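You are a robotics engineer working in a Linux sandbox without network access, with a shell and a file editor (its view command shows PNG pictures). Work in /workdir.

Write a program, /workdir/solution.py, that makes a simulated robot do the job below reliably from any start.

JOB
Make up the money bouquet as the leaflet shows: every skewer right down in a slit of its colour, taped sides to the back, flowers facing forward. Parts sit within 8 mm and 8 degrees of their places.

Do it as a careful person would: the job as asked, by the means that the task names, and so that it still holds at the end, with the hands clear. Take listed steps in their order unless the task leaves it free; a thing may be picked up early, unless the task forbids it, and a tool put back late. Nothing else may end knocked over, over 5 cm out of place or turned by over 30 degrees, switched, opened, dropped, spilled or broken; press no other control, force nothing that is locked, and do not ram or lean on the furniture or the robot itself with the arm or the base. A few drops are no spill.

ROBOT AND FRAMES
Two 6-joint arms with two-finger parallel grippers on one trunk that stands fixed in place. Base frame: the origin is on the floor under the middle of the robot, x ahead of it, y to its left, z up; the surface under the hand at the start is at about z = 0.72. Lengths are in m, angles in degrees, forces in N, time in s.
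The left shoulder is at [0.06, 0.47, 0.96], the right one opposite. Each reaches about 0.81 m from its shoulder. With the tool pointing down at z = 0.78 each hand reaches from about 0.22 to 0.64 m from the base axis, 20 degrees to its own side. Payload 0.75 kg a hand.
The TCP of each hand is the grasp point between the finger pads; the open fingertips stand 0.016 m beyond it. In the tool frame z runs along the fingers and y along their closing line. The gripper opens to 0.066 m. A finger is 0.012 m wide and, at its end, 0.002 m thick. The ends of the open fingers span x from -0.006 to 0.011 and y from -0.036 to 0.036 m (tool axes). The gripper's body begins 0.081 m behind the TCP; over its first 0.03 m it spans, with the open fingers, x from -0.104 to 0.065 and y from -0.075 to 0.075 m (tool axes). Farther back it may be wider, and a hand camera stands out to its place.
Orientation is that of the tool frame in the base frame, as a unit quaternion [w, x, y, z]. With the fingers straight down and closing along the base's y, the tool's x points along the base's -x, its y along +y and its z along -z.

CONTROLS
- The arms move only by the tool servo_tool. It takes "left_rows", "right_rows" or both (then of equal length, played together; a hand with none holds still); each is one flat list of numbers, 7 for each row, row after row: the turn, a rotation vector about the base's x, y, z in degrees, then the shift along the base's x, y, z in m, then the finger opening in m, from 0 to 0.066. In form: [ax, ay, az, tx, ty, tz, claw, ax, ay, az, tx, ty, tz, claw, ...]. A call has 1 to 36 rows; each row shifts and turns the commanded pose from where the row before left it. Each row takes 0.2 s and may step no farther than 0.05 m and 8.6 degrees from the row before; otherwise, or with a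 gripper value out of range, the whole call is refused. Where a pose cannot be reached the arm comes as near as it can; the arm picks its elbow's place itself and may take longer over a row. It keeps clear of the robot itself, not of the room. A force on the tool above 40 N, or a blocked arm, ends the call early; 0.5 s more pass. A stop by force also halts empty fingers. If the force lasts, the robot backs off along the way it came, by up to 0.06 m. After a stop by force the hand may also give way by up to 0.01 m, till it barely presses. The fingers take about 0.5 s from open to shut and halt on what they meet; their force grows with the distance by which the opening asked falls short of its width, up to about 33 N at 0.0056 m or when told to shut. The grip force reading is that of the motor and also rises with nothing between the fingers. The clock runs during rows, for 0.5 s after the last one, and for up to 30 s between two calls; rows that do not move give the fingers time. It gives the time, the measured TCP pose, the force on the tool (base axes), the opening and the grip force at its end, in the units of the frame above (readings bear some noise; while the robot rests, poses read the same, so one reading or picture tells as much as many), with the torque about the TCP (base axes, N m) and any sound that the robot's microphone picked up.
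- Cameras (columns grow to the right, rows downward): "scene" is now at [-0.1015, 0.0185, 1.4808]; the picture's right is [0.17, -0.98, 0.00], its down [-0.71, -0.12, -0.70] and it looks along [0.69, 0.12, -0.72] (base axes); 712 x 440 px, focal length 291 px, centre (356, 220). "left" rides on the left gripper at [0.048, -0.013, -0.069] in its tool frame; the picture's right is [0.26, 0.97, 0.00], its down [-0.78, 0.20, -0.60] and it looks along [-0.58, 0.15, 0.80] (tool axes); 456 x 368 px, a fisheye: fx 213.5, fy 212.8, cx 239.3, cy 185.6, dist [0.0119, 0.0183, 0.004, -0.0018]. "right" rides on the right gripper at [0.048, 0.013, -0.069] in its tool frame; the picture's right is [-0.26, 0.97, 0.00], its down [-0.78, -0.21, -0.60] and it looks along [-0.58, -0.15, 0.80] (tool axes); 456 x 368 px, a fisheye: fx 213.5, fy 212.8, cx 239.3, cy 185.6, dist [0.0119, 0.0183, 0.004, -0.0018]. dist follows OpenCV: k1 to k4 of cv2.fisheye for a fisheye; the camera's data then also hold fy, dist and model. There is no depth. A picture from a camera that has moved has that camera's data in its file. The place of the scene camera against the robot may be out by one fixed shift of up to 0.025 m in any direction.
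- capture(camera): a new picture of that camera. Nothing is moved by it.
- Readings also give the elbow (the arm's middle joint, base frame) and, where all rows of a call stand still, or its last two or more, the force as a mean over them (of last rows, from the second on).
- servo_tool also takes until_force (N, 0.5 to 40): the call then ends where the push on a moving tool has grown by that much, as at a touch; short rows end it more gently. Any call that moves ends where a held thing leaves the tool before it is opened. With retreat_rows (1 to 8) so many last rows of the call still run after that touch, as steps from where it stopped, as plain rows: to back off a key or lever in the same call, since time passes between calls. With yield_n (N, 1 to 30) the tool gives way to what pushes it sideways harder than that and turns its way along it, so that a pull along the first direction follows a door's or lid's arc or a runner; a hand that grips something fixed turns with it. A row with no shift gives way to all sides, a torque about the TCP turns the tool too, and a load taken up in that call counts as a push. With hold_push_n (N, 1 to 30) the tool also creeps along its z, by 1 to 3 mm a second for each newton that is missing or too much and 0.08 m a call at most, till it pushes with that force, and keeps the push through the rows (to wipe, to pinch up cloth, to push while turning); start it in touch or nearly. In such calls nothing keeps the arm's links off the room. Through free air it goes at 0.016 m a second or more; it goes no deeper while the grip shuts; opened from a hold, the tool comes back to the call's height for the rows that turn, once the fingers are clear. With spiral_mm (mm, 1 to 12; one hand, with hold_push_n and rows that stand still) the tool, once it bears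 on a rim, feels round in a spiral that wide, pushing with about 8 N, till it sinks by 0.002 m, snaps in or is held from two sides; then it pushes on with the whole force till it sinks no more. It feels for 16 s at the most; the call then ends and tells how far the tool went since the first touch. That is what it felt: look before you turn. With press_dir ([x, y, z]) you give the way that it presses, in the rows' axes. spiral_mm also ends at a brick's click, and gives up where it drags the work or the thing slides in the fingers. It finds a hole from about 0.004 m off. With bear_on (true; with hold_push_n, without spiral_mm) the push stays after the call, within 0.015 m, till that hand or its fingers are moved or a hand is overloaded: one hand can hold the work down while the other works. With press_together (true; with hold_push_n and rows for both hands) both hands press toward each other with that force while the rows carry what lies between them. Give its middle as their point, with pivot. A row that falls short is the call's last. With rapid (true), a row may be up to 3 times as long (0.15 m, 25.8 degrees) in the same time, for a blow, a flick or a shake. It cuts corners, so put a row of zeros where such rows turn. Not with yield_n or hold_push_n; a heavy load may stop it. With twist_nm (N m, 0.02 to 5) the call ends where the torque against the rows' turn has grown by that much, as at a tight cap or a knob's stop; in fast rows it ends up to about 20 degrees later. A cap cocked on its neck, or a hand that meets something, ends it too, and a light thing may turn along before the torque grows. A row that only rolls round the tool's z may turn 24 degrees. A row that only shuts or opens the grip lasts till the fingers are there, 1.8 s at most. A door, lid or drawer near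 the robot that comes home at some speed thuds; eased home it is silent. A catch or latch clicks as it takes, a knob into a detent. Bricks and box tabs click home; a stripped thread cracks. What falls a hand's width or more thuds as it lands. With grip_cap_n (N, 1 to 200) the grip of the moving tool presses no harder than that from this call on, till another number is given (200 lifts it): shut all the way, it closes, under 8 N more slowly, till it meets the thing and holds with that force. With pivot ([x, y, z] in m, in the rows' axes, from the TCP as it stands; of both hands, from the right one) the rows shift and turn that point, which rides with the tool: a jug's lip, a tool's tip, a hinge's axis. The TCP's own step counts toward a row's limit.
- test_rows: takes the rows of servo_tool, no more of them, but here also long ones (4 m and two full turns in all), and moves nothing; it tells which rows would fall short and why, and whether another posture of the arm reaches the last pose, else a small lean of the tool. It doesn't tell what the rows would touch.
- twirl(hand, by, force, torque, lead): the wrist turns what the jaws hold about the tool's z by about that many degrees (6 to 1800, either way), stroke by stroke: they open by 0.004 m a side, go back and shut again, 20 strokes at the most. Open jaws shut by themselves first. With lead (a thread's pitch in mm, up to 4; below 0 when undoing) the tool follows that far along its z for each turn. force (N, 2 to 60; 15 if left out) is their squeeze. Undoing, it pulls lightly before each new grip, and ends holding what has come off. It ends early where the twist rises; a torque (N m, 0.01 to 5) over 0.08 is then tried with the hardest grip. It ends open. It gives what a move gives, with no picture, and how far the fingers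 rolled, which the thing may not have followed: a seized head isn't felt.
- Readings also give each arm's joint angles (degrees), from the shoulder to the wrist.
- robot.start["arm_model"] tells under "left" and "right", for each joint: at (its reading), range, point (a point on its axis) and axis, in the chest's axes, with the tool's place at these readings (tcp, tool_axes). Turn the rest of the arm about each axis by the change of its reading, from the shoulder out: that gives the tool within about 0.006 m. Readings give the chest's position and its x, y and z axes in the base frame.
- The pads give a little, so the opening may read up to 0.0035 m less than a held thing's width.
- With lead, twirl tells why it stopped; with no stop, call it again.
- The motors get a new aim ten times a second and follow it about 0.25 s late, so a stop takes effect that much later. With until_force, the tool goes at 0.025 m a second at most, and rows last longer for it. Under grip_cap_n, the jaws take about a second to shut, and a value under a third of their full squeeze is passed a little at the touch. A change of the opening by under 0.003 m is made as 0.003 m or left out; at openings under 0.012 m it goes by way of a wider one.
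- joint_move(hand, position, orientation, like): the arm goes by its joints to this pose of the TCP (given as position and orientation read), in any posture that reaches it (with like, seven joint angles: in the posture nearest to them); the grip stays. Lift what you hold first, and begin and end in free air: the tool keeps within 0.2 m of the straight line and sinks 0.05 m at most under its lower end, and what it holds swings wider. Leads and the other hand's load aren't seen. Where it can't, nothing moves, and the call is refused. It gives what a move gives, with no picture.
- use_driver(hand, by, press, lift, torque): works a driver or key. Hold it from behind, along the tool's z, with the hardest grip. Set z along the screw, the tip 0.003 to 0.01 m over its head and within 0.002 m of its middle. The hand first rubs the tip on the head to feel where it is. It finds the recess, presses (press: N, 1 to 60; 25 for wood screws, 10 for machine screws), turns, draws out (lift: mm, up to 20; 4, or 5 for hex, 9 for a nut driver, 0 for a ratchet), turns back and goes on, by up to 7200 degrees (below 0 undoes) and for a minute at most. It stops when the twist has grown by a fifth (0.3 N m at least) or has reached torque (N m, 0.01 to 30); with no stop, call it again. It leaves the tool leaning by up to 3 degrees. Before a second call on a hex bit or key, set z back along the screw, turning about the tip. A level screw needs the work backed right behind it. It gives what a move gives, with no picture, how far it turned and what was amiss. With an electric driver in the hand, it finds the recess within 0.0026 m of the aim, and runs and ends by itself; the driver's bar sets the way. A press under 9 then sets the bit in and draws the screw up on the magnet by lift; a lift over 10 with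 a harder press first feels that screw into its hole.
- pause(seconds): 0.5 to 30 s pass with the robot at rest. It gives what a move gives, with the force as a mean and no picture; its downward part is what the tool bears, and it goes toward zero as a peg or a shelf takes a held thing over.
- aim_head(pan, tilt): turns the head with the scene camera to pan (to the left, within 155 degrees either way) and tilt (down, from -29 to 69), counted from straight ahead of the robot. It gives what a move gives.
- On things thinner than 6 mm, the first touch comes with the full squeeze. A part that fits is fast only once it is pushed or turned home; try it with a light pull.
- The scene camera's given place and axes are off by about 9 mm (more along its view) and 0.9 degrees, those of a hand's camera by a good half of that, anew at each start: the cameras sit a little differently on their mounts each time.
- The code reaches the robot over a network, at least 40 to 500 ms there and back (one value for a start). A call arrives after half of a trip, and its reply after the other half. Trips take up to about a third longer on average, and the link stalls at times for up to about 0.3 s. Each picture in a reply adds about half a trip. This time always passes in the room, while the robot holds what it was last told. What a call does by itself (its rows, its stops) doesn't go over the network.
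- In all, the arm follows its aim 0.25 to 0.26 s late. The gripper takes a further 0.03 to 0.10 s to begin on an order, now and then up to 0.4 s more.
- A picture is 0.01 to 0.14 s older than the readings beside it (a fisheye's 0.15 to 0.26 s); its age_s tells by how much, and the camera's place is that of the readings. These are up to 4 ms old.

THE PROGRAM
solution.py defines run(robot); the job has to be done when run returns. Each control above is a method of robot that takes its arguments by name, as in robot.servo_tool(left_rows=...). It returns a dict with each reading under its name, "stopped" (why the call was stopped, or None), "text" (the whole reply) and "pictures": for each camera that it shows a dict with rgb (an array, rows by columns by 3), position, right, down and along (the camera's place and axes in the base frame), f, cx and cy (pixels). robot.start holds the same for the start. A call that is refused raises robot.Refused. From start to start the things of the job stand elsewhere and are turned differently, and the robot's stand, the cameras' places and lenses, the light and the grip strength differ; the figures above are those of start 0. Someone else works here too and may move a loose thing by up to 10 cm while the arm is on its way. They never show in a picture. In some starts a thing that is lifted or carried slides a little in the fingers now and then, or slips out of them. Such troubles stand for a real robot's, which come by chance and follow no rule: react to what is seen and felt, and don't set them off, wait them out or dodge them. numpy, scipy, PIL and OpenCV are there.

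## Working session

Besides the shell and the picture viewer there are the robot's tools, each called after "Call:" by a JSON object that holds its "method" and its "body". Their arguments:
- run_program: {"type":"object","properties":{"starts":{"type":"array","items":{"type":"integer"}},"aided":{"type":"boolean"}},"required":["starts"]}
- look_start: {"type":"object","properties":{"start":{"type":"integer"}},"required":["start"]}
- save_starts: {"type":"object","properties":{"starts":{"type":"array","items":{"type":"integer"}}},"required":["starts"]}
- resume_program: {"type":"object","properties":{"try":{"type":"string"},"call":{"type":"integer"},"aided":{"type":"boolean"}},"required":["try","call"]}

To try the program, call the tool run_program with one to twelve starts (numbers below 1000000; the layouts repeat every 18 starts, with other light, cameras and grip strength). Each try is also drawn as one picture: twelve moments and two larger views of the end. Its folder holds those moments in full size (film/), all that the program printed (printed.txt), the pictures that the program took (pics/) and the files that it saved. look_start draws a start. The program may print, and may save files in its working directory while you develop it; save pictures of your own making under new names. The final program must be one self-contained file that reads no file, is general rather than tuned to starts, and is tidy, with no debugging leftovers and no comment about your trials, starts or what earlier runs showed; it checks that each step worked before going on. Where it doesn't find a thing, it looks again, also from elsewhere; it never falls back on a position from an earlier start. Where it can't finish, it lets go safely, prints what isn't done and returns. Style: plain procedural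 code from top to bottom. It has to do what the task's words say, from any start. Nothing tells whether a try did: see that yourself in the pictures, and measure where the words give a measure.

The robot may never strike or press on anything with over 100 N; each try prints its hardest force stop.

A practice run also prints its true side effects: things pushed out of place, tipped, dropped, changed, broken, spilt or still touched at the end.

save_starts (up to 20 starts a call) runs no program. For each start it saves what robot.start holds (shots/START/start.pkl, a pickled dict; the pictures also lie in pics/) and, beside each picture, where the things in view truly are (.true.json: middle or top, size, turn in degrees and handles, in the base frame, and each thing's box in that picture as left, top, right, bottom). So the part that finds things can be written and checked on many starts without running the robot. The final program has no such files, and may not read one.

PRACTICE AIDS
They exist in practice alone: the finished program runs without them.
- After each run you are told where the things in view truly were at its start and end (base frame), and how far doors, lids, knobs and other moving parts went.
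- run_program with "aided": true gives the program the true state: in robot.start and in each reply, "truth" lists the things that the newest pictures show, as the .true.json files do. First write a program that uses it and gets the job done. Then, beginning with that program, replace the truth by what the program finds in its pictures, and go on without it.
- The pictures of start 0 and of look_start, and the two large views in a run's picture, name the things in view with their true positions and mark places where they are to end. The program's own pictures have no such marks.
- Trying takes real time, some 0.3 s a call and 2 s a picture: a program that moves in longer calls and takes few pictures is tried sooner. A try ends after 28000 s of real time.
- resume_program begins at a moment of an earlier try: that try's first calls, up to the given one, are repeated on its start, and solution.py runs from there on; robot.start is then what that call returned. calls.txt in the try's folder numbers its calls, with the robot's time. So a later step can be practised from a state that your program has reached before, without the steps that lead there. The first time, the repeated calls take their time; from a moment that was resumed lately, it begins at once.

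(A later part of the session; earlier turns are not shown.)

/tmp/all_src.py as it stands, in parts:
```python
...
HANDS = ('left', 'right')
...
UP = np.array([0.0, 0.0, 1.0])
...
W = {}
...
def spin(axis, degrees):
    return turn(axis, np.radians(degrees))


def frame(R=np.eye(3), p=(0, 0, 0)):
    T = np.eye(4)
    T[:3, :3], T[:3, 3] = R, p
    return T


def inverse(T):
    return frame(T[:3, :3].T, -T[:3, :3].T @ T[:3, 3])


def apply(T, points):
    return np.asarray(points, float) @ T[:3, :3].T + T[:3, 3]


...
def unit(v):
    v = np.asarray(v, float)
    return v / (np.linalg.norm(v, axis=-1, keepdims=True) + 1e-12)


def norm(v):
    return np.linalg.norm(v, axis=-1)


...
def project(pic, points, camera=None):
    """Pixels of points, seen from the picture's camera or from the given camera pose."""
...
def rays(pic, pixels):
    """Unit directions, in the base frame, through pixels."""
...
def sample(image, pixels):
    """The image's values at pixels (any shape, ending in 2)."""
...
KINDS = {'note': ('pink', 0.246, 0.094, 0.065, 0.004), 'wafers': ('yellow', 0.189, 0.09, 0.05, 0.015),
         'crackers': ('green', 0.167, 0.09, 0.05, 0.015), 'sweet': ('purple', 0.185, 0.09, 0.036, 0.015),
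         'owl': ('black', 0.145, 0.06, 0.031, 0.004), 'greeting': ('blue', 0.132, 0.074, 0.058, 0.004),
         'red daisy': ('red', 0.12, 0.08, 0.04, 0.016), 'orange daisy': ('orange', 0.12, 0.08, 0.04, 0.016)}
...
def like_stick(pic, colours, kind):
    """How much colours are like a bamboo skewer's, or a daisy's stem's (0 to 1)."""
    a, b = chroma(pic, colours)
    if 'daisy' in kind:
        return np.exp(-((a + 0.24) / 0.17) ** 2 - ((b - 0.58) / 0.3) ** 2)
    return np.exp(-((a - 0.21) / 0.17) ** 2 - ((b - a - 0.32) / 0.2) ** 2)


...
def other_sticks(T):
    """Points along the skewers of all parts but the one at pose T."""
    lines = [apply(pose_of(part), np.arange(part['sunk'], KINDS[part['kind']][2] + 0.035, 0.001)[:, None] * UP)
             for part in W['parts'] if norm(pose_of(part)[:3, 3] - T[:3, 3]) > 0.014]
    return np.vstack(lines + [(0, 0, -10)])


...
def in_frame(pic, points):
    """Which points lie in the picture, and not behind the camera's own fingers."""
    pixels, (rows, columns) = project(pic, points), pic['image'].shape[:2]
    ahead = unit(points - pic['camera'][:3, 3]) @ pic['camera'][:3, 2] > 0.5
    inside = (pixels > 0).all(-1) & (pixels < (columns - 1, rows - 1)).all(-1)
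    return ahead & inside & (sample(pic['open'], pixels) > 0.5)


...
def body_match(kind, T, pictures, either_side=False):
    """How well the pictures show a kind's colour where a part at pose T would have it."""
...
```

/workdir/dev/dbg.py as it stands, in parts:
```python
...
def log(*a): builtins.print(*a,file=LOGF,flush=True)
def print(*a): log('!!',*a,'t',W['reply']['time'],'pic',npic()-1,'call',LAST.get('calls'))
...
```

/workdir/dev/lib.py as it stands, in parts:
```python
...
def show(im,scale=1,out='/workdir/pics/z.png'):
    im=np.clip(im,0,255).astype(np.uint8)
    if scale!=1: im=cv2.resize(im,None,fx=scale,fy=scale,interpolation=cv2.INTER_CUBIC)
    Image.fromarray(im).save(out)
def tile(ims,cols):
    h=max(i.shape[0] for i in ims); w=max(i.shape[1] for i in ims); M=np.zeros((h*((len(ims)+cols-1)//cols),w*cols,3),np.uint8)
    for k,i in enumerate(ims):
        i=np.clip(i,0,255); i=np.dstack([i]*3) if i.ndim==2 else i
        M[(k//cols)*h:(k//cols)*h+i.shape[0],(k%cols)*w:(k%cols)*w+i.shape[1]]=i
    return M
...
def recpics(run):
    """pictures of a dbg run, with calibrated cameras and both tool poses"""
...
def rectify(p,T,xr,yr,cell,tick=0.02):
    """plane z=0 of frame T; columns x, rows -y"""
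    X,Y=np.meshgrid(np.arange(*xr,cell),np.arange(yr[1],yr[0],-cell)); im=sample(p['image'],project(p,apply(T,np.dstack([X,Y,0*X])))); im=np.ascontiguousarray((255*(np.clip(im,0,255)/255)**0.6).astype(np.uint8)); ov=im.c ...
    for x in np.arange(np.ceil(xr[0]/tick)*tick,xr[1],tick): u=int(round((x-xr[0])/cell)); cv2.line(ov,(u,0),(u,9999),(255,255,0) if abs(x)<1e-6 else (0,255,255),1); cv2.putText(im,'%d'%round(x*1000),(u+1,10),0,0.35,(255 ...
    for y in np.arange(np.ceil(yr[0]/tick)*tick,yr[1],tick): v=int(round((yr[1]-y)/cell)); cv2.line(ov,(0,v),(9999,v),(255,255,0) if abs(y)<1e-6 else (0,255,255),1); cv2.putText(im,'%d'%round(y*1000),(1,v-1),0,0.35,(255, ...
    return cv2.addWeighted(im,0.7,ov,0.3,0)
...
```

View /workdir/pics/z.png

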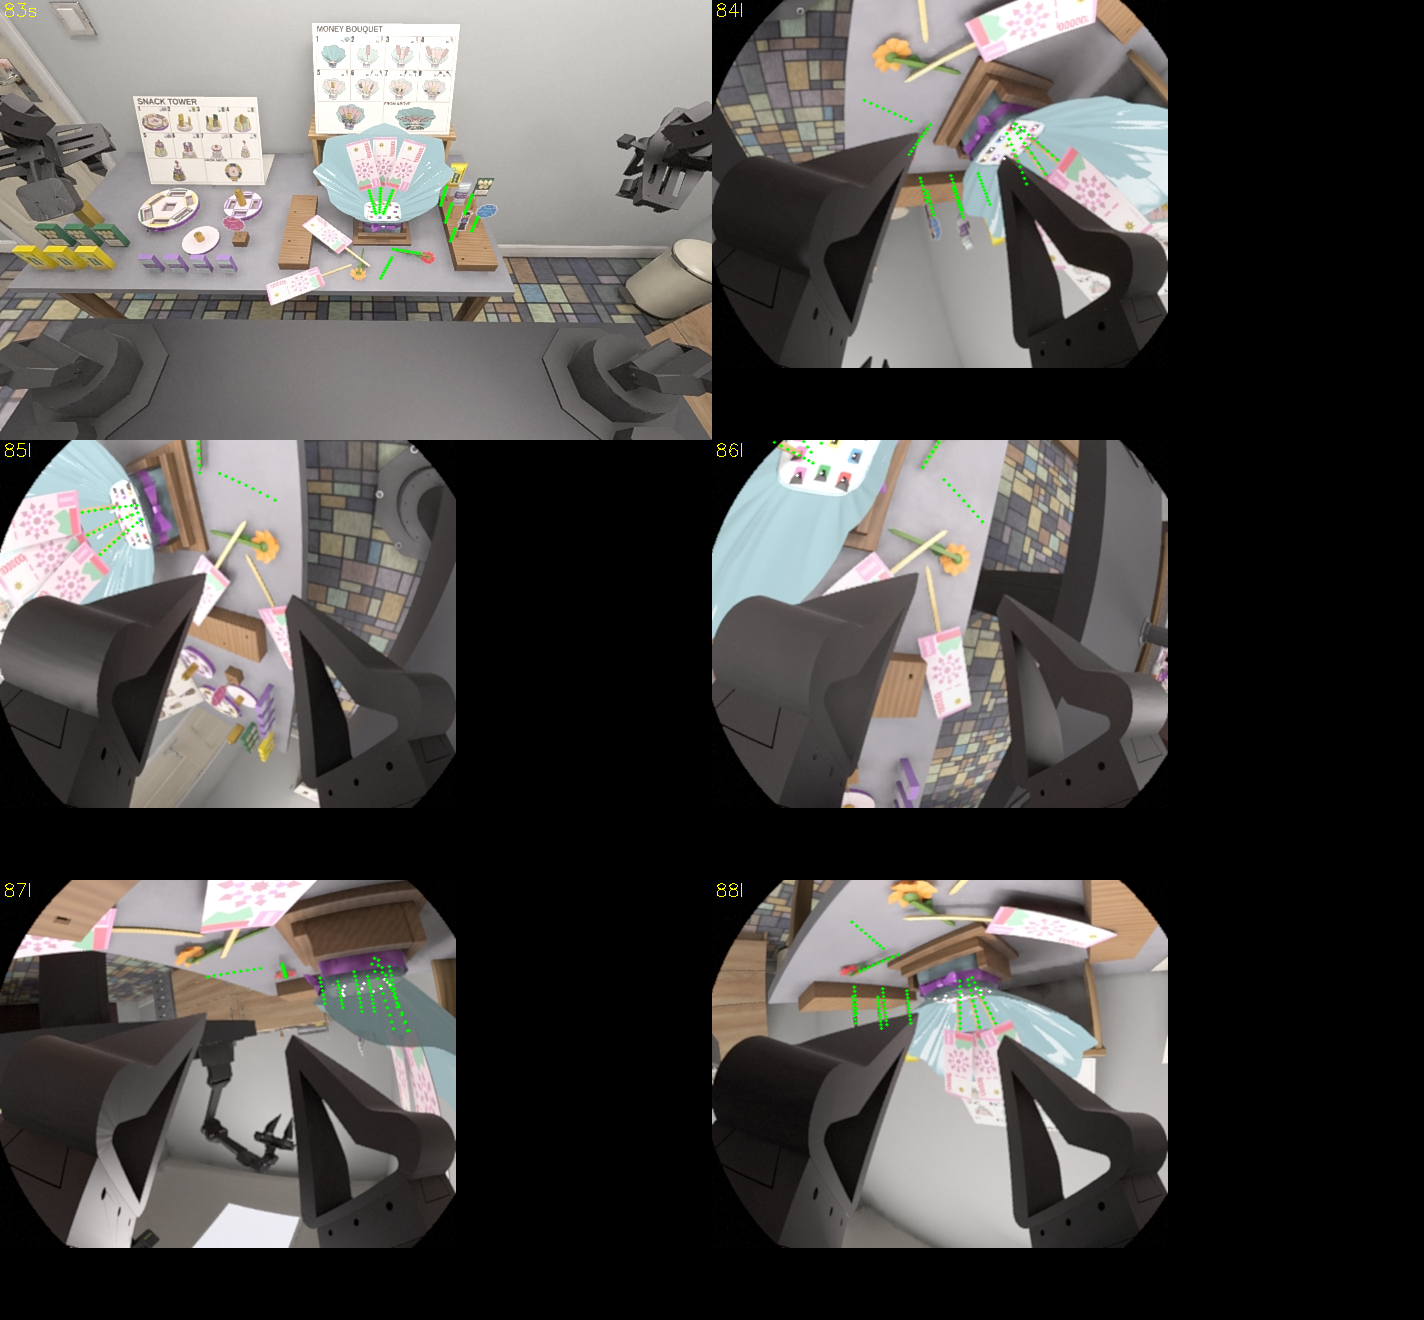

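```bash
cd /workdir; cat > dev/dlib.py <<'E'
exec(open('/workdir/dev/lib.py').read())
import re
def drops(start):
    run='038_start%d'%start; P=recpics(run); out=[]
    for line in open(f'/workdir/runs/{run}/log.txt'):
        if line.startswith('FAR'): d=dict(far=[P[i] for i in eval(line[4:])],near=[],start=start,idx=eval(line[4:]))
        if line.startswith('LANDED') and 'nowhere' not in line:
            m=re.match(r'LANDED (\w+) \[(.*)\] (\S+) (\S+)',line); d.update(kind=m[1],c=np.array(m[2].split(),float)/1000+W['plate'][:3,3],tilt=float(m[3]),yaw=float(m[4])); out.append(d)
        if line.startswith('NEAR'): d['near']=[P[i] for i in eval(line[5:])]; d['nidx']=eval(line[5:])
    return [d for d in out if d['far'] or d['near']]
def enter(d):
    p=(d['far'] or d['near'])[0]; e=p['extra']; W.update(parts=[q for q in e['parts'] if not q['hand']],motors=e['motors'],reply={h+'_opening':e['claws'][h] for h in HANDS},shadows={})
E
cat > dev/d1.py <<'E'
exec(open('/workdir/dev/dlib.py').read())
ims=[]
for s,k,j in [(52,1,0),(53,1,1),(54,1,0),(55,2,1),(56,1,0),(57,1,0),(58,0,1),(59,1,2)]:
    d=drops(s)[k]; p=d['far'][j]
    like=np.float32(like_stick(p,p['image'],'note')); st=cv2.GaussianBlur(like,(0,0),1.2)-cv2.GaussianBlur(like,(0,0),6)
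    ims+=[p['rgb'],np.dstack([st*600,st*600,like*255])]
show(tile(ims,4))
E
OPENBLAS_NUM_THREADS=1 python3 dev/d1.py
```

```text
(no output)
```

View /workdir/pics/z.png

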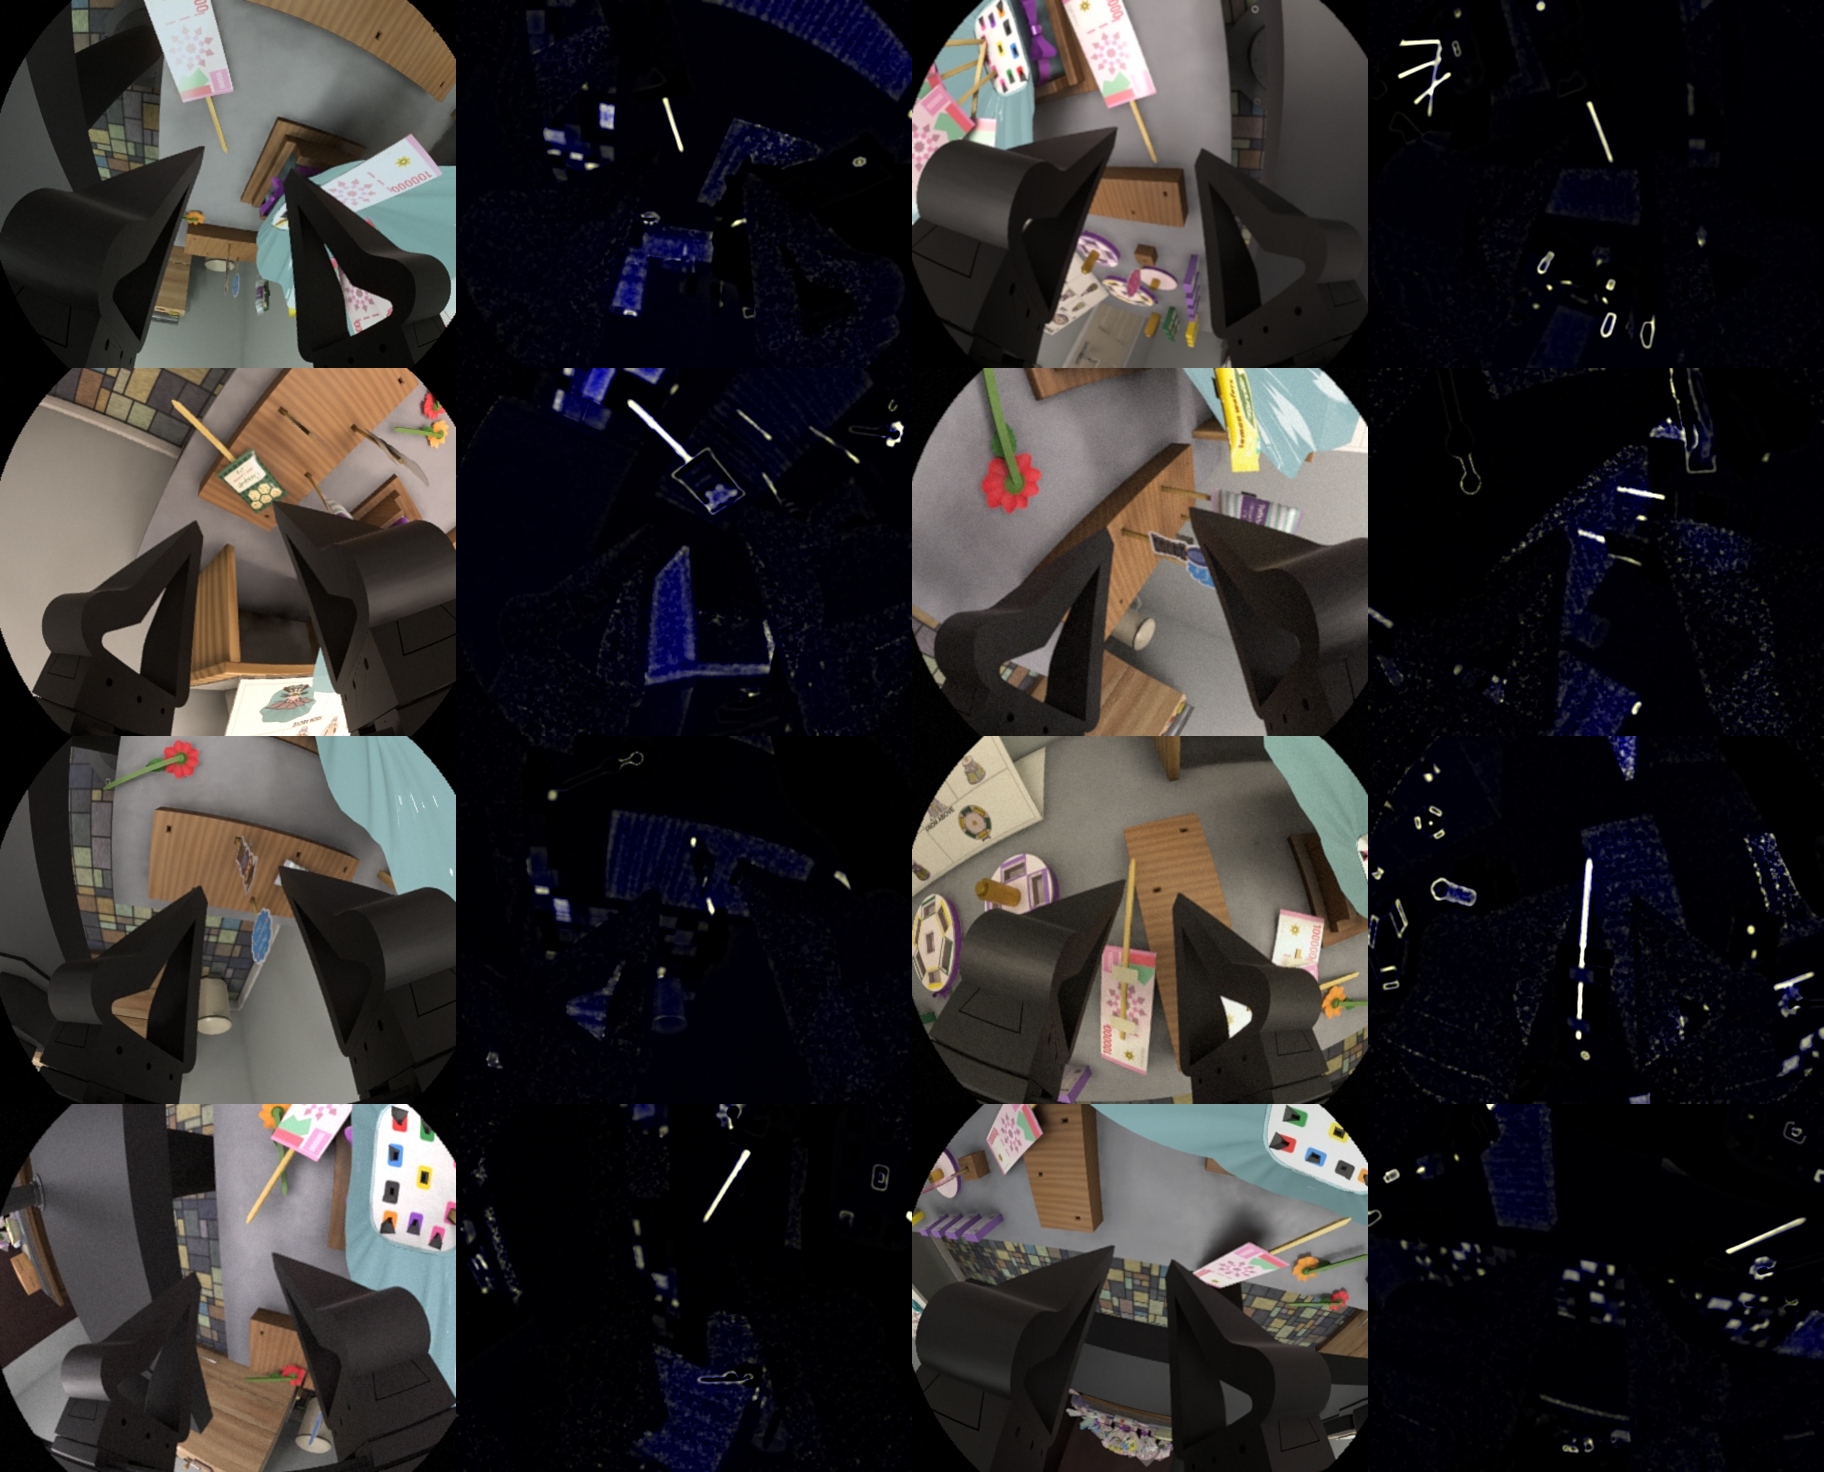

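```bash
cd /workdir; cat > dev/d2.py <<'E'
exec(open('/workdir/dev/dlib.py').read())
def stripes_in(pic, kind):
    if ('stripes', kind) not in pic:
        like = np.float32(like_stick(pic, pic['image'], kind))
        pic['stripes', kind] = cv2.GaussianBlur(like, (0, 0), 1.5) - cv2.GaussianBlur(like, (0, 0), 9)
    return pic['stripes', kind]
def stick_match(pictures, kind, poses):
    line = poses[:, None, :3, 3] + poses[:, None, :3, 2] * np.linspace(0.004, KINDS[kind][2] - 0.01, 12)[:, None]
    scores = [(np.clip(sample(cv2.dilate(stripes_in(pic, kind), np.ones((5, 5))), project(pic, line)), 0, 0.3) * in_frame(pic, line)).mean(1) for pic in pictures]
    return np.sort(scores, 0)[-3:].mean(0)
def fallen_poses(pictures, kind):
    ends, eyes = [], []
    for pic in pictures:
        lines = cv2.HoughLinesP(np.uint8(stripes_in(pic, kind) > 0.2), 1, 0.01, 15, minLineLength=18, maxLineGap=5)
        for line in () if lines is None else lines:
            ends.append(rays(pic, line.reshape(2, 2)))
            eyes.append(pic['camera'][:3, 3])
    poses, known = [], cKDTree(other_sticks(np.eye(4)))
    for (eye, ways), (other_eye, other_ways) in product(zip(eyes, ends), repeat=2):
        normal = unit(np.cross(*other_ways))
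        if abs(ways @ normal).min() < 0.15: continue
        far = (other_eye - eye) @ normal / (ways @ normal)
        a, b = eye + ways * far[:, None]
        x, y, z = apply(inverse(W['plate']), (a + b) / 2)
        if far.min() > 0.08 and 0.02 < norm(b - a) < 0.22 and abs(x) < 0.28 and abs(y) < 0.6 and -0.09 < z < 0.2 and np.median(known.query(np.linspace(a, b, 5))[0]) > 0.006:
            for point, way in ((a, unit(b - a)), (b, unit(a - b))):
                across = unit(np.cross(way, UP))
                poses.append(frame(np.c_[np.cross(across, way), across, way], point))
    if not poses: return []
    poses = np.array(poses); score = stick_match(pictures, kind, poses); out = []
    while len(out) < 30 and score.max() > 0.08:
        T = poses[score.argmax()]
        body = max(body_match(kind, T @ frame(spin(2, roll)), pictures, True) for roll in (-45, 0, 45, 90))
        out.append((score.max() * body ** 0.5, T, score.max(), body))
        score[norm(poses[:, :3, 3] - T[:3, 3]) + 0.1 * norm(poses[:, :3, 2] - T[:3, 2]) < 0.012] = 0
    return sorted(out, key=first, reverse=True)
def mid(kind,T): return apply(T,(0,0,KINDS[kind][1]/2))
if __name__=='__main__':
  for s in map(int,sys.argv[1:]):
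    for d in drops(s):
        enter(d)
        for key in ('far','near'):
            if len(d[key])<2: continue
            t=time.time(); r=fallen_poses(d[key],d['kind']); e=[norm(mid(d['kind'],o[1])-d['c'])*1000 for o in r]
            good=[(o,x) for o,x in zip(r,e) if x<25][:1]; bad=[(o,x) for o,x in zip(r,e) if x>50][:1]
            print(s,d['kind'],((d['c']-W['plate'][:3,3])*1000).round(),key,(d['idx'] if key=='far' else d['nidx'])[0],'| top err %s'%np.round(e[:1]),'| good',*['%.3f (%.2f %.2f) e%.0f'%(o[0],o[2],o[3],x) for o,x in good],'| bad',*['%.3f (%.2f %.2f) e%.0f'%(o[0],o[2],o[3],x) for o,x in bad],'%.1fs'%(time.time()-t))
E
OPENBLAS_NUM_THREADS=1 python3 dev/d2.py 52 53 54 55 56 57 58 59 60
```

```text
52 note [-7. 59. 30.] far 76 | top err [209.] | good | bad 0.165 (0.30 0.30) e209 1.0s
52 note [-7. 59. 30.] near 81 | top err [8.] | good 0.157 (0.29 0.28) e8 | bad 0.135 (0.24 0.31) e147 1.0s
52 note [-178.  120.  -75.] far 86 | top err [3.] | good 0.157 (0.30 0.27) e3 | bad 0.093 (0.30 0.10) e154 0.6s
52 note [-178.  120.  -75.] near 91 | top err [4.] | good 0.168 (0.30 0.31) e4 | bad 0.076 (0.30 0.06) e155 0.6s
52 crackers [-157.    9.  -75.] far 115 | top err [11.] | good 0.115 (0.30 0.15) e11 | bad 0.067 (0.29 0.05) e59 1.9s
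52 crackers [-157.    9.  -75.] near 120 | top err [12.] | good 0.113 (0.29 0.15) e12 | bad 0.082 (0.29 0.08) e66 0.9s
52 owl [-46. -38.  52.] near 145 | top err [122.] | good | bad 0.031 (0.29 0.01) e122 1.2s
52 greeting [-130. -106.  -75.] far 152 | top err [263.] | good 0.001 (0.28 0.00) e8 | bad 0.003 (0.29 0.00) e263 1.3s
52 greeting [-130. -106.  -75.] near 157 | top err [23.] | good 0.001 (0.30 0.00) e23 | bad 0.001 (0.30 0.00) e182 0.9s
53 note [55.  0. 88.] far 134 | top err [248.] | good | bad 0.158 (0.30 0.28) e248 0.2s
53 note [55.  0. 88.] near 139 | top err [80.] | good | bad 0.147 (0.23 0.40) e80 0.5s
53 note [54. 85. 57.] far 144 | top err [209.] | good | bad 0.165 (0.30 0.31) e209 0.6s
53 note [54. 85. 57.] near 149 | top err [59.] | good | bad 0.112 (0.21 0.27) e59 0.2s
53 crackers [ -55. -720. -795.] far 178 | top err [864.] | good | bad 0.033 (0.12 0.07) e864 0.1s
54 note [-274.  302. -795.] far 82 | top err [1043.] | good | bad 0.084 (0.19 0.19) e1043 0.2s
54 crackers [  51. -318.  -36.] far 99 | top err [13.] | good 0.189 (0.30 0.40) e13 | bad 0.085 (0.30 0.08) e86 0.9s
54 crackers [  51. -318.  -36.] near 104 | top err [10.] | good 0.191 (0.30 0.40) e10 | bad 0.155 (0.29 0.28) e84 0.8s
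55 note [-192.  204.  -75.] far 84 | top err [9.] | good 0.166 (0.29 0.32) e9 | bad 0.121 (0.26 0.21) e481 0.5s
55 note [-192.  204.  -75.] near 89 | top err [5.] | good 0.136 (0.26 0.27) e5 | bad 0.082 (0.19 0.19) e99 0.2s
55 note [-77. 133. -54.] far 94 | top err [143.] | good 0.142 (0.28 0.25) e3 | bad 0.197 (0.30 0.43) e143 0.5s
55 note [-77. 133. -54.] near 99 | top err [147.] | good 0.106 (0.20 0.27) e6 | bad 0.160 (0.26 0.38) e147 0.4s
55 wafers [ 10. -80.  36.] far 106 | top err [12.] | good 0.094 (0.24 0.16) e12 | bad 0.028 (0.20 0.02) e116 0.5s
55 wafers [ 10. -80.  36.] near 111 | top err [8.] | good 0.125 (0.29 0.18) e8 | bad 0.054 (0.27 0.04) e101 0.9s
55 crackers [-140.  -77.  -71.] far 118 | top err [207.] | good 0.074 (0.26 0.08) e4 | bad 0.086 (0.24 0.13) e207 0.5s
55 crackers [-140.  -77.  -71.] near 123 | top err [13.] | good 0.076 (0.27 0.08) e13 | bad 0.058 (0.24 0.06) e57 0.4s
55 greeting [-127.  -34.  -66.] far 149 | top err [10.] | good 0.003 (0.28 0.00) e10 | bad 0.001 (0.28 0.00) e55 0.6s
55 greeting [-127.  -34.  -66.] near 154 | top err [47.] | good 0.001 (0.28 0.00) e22 | bad 0.001 (0.28 0.00) e55 0.5s
56 note [ 40. 454. -53.] far 92 | top err [42.] | good 0.091 (0.20 0.21) e22 | bad 0.090 (0.20 0.20) e58 0.2s
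56 sweet [  91. -264.  -36.] far 119 | top err [123.] | good | bad 0.006 (0.17 0.00) e123 0.4s
56 sweet [  91. -264.  -36.] near 124 | top err [8.] | good 0.169 (0.29 0.33) e8 | bad 0.003 (0.30 0.00) e96 0.5s
56 greeting [-167.  -91.  -75.] far 141 | top err [38.] | good 0.001 (0.30 0.00) e12 | bad 0.001 (0.30 0.00) e54 0.4s
56 greeting [-167.  -91.  -75.] near 146 | top err [67.] | good 0.001 (0.30 0.00) e11 | bad 0.003 (0.30 0.00) e67 0.3s
57 note [-136.  160.  -71.] far 75 | top err [203.] | good | bad 0.171 (0.30 0.33) e203 0.8s
57 note [-136.  160.  -71.] near 80 | top err [29.] | good 0.164 (0.30 0.30) e8 | bad 0.109 (0.30 0.13) e137 1.4s
57 note [-113.  139.  -55.] far 85 | top err [212.] | good | bad 0.179 (0.30 0.36) e212 1.2s
57 note [-113.  139.  -55.] near 90 | top err [8.] | good 0.156 (0.30 0.27) e8 | bad 0.115 (0.28 0.17) e60 1.0s
57 note [-39. 333. -52.] far 95 | top err [9.] | good 0.163 (0.30 0.30) e9 | bad 0.116 (0.30 0.15) e157 1.0s
57 note [-39. 333. -52.] near 100 | top err [8.] | good 0.165 (0.30 0.30) e8 | bad 0.109 (0.30 0.13) e163 0.6s
57 sweet [   0. -233.  -35.] far 129 | top err [14.] | good 0.143 (0.29 0.24) e14 | bad 0.002 (0.29 0.00) e89 1.3s
57 sweet [   0. -233.  -35.] near 134 | top err [15.] | good 0.165 (0.30 0.30) e15 | bad 0.003 (0.30 0.00) e92 0.6s
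58 note [-99.  40. -50.] far 81 | top err [13.] | good 0.195 (0.30 0.42) e13 | bad 0.116 (0.28 0.17) e153 0.3s
58 note [-99.  40. -50.] near 86 | top err [3.] | good 0.179 (0.26 0.48) e3 | bad 0.078 (0.27 0.08) e155 1.2s
58 sweet [-42. -64.  19.] far 111 | top err [6.] | good 0.036 (0.24 0.02) e6 | bad 0.022 (0.24 0.01) e295 0.9s
58 sweet [-42. -64.  19.] near 116 | top err [78.] | good 0.042 (0.29 0.02) e10 | bad 0.063 (0.27 0.05) e78 1.5s
58 greeting [-69. 144. -68.] far 132 | top err [5.] | good 0.206 (0.30 0.47) e5 | bad 0.002 (0.30 0.00) e212 1.5s
58 greeting [-69. 144. -68.] near 137 | top err [11.] | good 0.198 (0.30 0.44) e11 | bad 0.002 (0.27 0.00) e56 0.6s
59 note [-156.   14.  -38.] far 74 | top err [307.] | good | bad 0.138 (0.27 0.25) e307 0.4s
59 note [-156.   14.  -38.] near 79 | top err [383.] | good | bad 0.146 (0.23 0.41) e383 0.4s
59 note [-11. 285. -34.] far 84 | top err [314.] | good 0.145 (0.24 0.36) e20 | bad 0.192 (0.29 0.44) e314 0.7s
59 note [-11. 285. -34.] near 89 | top err [8.] | good 0.185 (0.29 0.42) e8 | bad 0.067 (0.28 0.06) e150 0.5s
59 crackers [-197. -208.  -68.] far 105 | top err [12.] | good 0.176 (0.29 0.37) e12 | bad 0.121 (0.29 0.18) e90 1.9s
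59 crackers [-197. -208.  -68.] near 110 | top err [9.] | good 0.188 (0.30 0.39) e9 | bad 0.162 (0.30 0.29) e79 0.7s
59 sweet [  23. -107.   45.] near 121 | top err [3.] | good 0.142 (0.30 0.23) e3 | bad 0.051 (0.29 0.03) e100 0.6s
60 note [-158.   41.  -46.] near 78 | top err [13.] | good 0.187 (0.30 0.39) e13 | bad 0.093 (0.28 0.11) e149 1.0s
60 note [-15. -92.  36.] near 83 | top err [11.] | good 0.177 (0.27 0.44) e11 | bad 0.134 (0.26 0.26) e230 1.3s
60 wafers [-60.  29.  23.] near 92 | top err [27.] | good 0.145 (0.29 0.26) e25 | bad 0.147 (0.30 0.24) e127 2.3s
60 owl [-35. -27.  36.] near 139 | top err [87.] | good | bad 0.025 (0.30 0.01) e87 4.6s
60 greeting [-205. -378.  289.] far 183 | top err [512.] | good | bad 0.005 (0.22 0.00) e512 0.8s
60 greeting [-205. -378.  289.] near 188 | top err [522.] | good | bad 0.009 (0.25 0.00) e522 0.1s
```

```bash
cd /workdir; cat > dev/d3.py <<'E'
exec(open('/workdir/dev/dlib.py').read())
ims=[]
for s,kinds in [(52,('crackers','greeting','owl')),(55,('wafers','crackers','greeting')),(56,('greeting',)),(58,('sweet',)),(60,('wafers',))]:
    for d in drops(s):
        if d['kind'] in kinds:
            for p in d['near'][:4]:
                u=project(p,d['c']); ims.append(cv2.resize(cv2.getRectSubPix(p['rgb'],(200,200),tuple(map(float,np.clip(u,0,450)))),(230,230),interpolation=cv2.INTER_CUBIC))
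show(tile(ims,8))
E
OPENBLAS_NUM_THREADS=1 python3 dev/d3.py
```

```text
(no output)
```

View /workdir/pics/z.png

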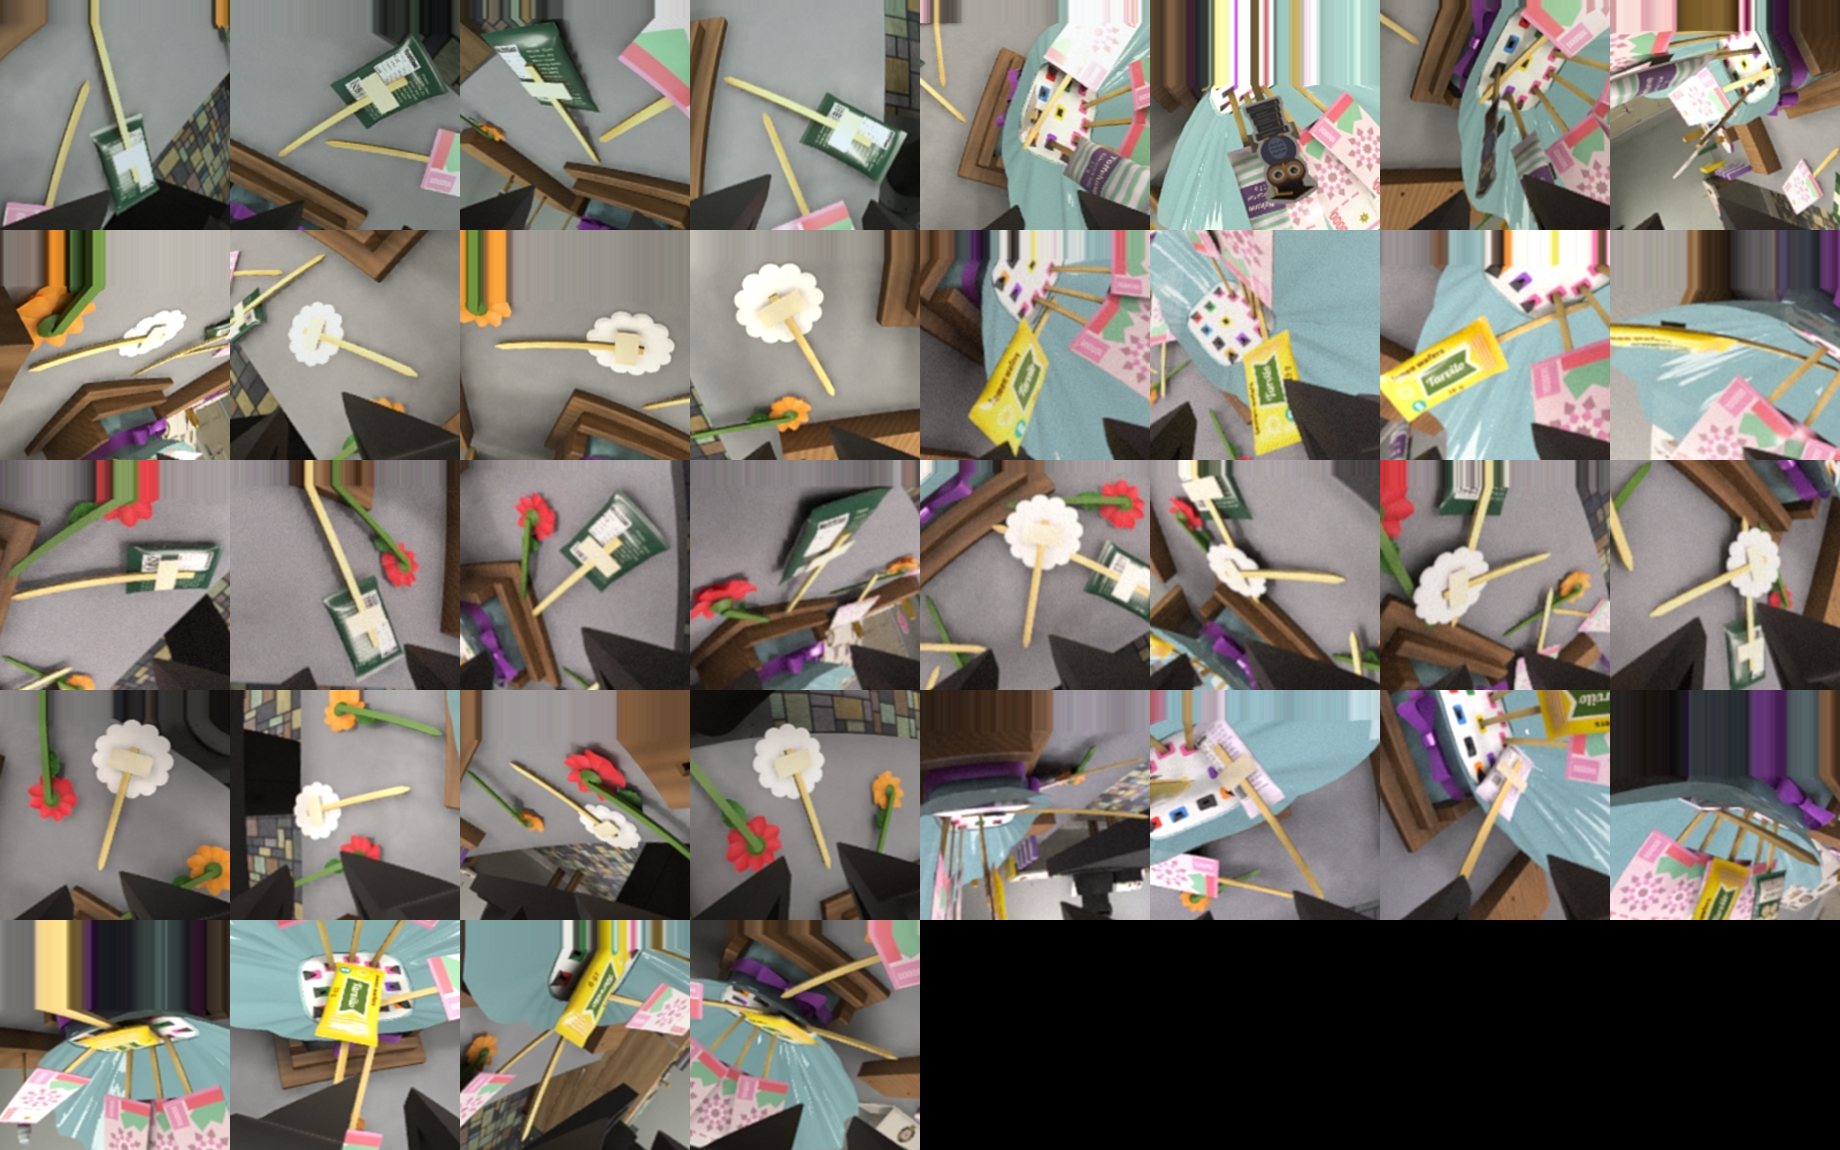

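```bash
cd /workdir; cat > dev/d4.py <<'E'
exec(open('/workdir/dev/dlib.py').read())
best={}
for s in (52,53,54,56,57,58,60):
    P=recpics('038_start%d'%s)
    for i,p in enumerate(P[60:]):
        if p['name']=='scene': continue
        for q in p['extra']['parts'] or []:
            T=p['tools'][q['hand']]@q['hold'] if q['hand'] else q['pose']; k=q['kind']
            if 'daisy' in k: continue
            X=apply(T,[(0,0,z) for z in np.linspace(KINDS[k][2]-0.02,KINDS[k][1],8)]); way=X[3]-p['camera'][:3,3]
            f=-unit(way)@T[:3,0]*in_frame(p,X).mean()**2*min(0.2/norm(way),1)
            if f>0.3:
                im=rectify(p,T@frame(np.array([[0,0,1],[0,-1,0],[1,0,0]])),(-0.01,0.25),(-0.035,0.035),0.00045)
                best.setdefault(k,[]).append((f,im,s,i+60)); best[k]=sorted(best[k],key=first,reverse=True)[:3]
ims=[]
for k in best: print(k,[(round(b[0],2),b[2],b[3]) for b in best[k]]); ims+=([b[1] for b in best[k]]+[np.zeros((2,2,3))]*3)[:3]
show(tile(ims,3))
E
OPENBLAS_NUM_THREADS=1 python3 dev/d4.py
```

```text
crackers [(np.float64(0.62), 53, 176), (np.float64(0.55), 56, 108), (np.float64(0.53), 58, 90)]
sweet [(np.float64(0.7), 56, 116), (np.float64(0.59), 54, 107), (np.float64(0.59), 54, 108)]
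wafers [(np.float64(0.41), 52, 102), (np.float64(0.4), 52, 101), (np.float64(0.34), 52, 96)]
greeting [(np.float64(0.79), 53, 176), (np.float64(0.74), 56, 97), (np.float64(0.66), 52, 101)]
owl [(np.float64(0.7), 58, 112), (np.float64(0.62), 57, 135), (np.float64(0.6), 54, 107)]
note [(np.float64(0.5), 58, 71)]
```

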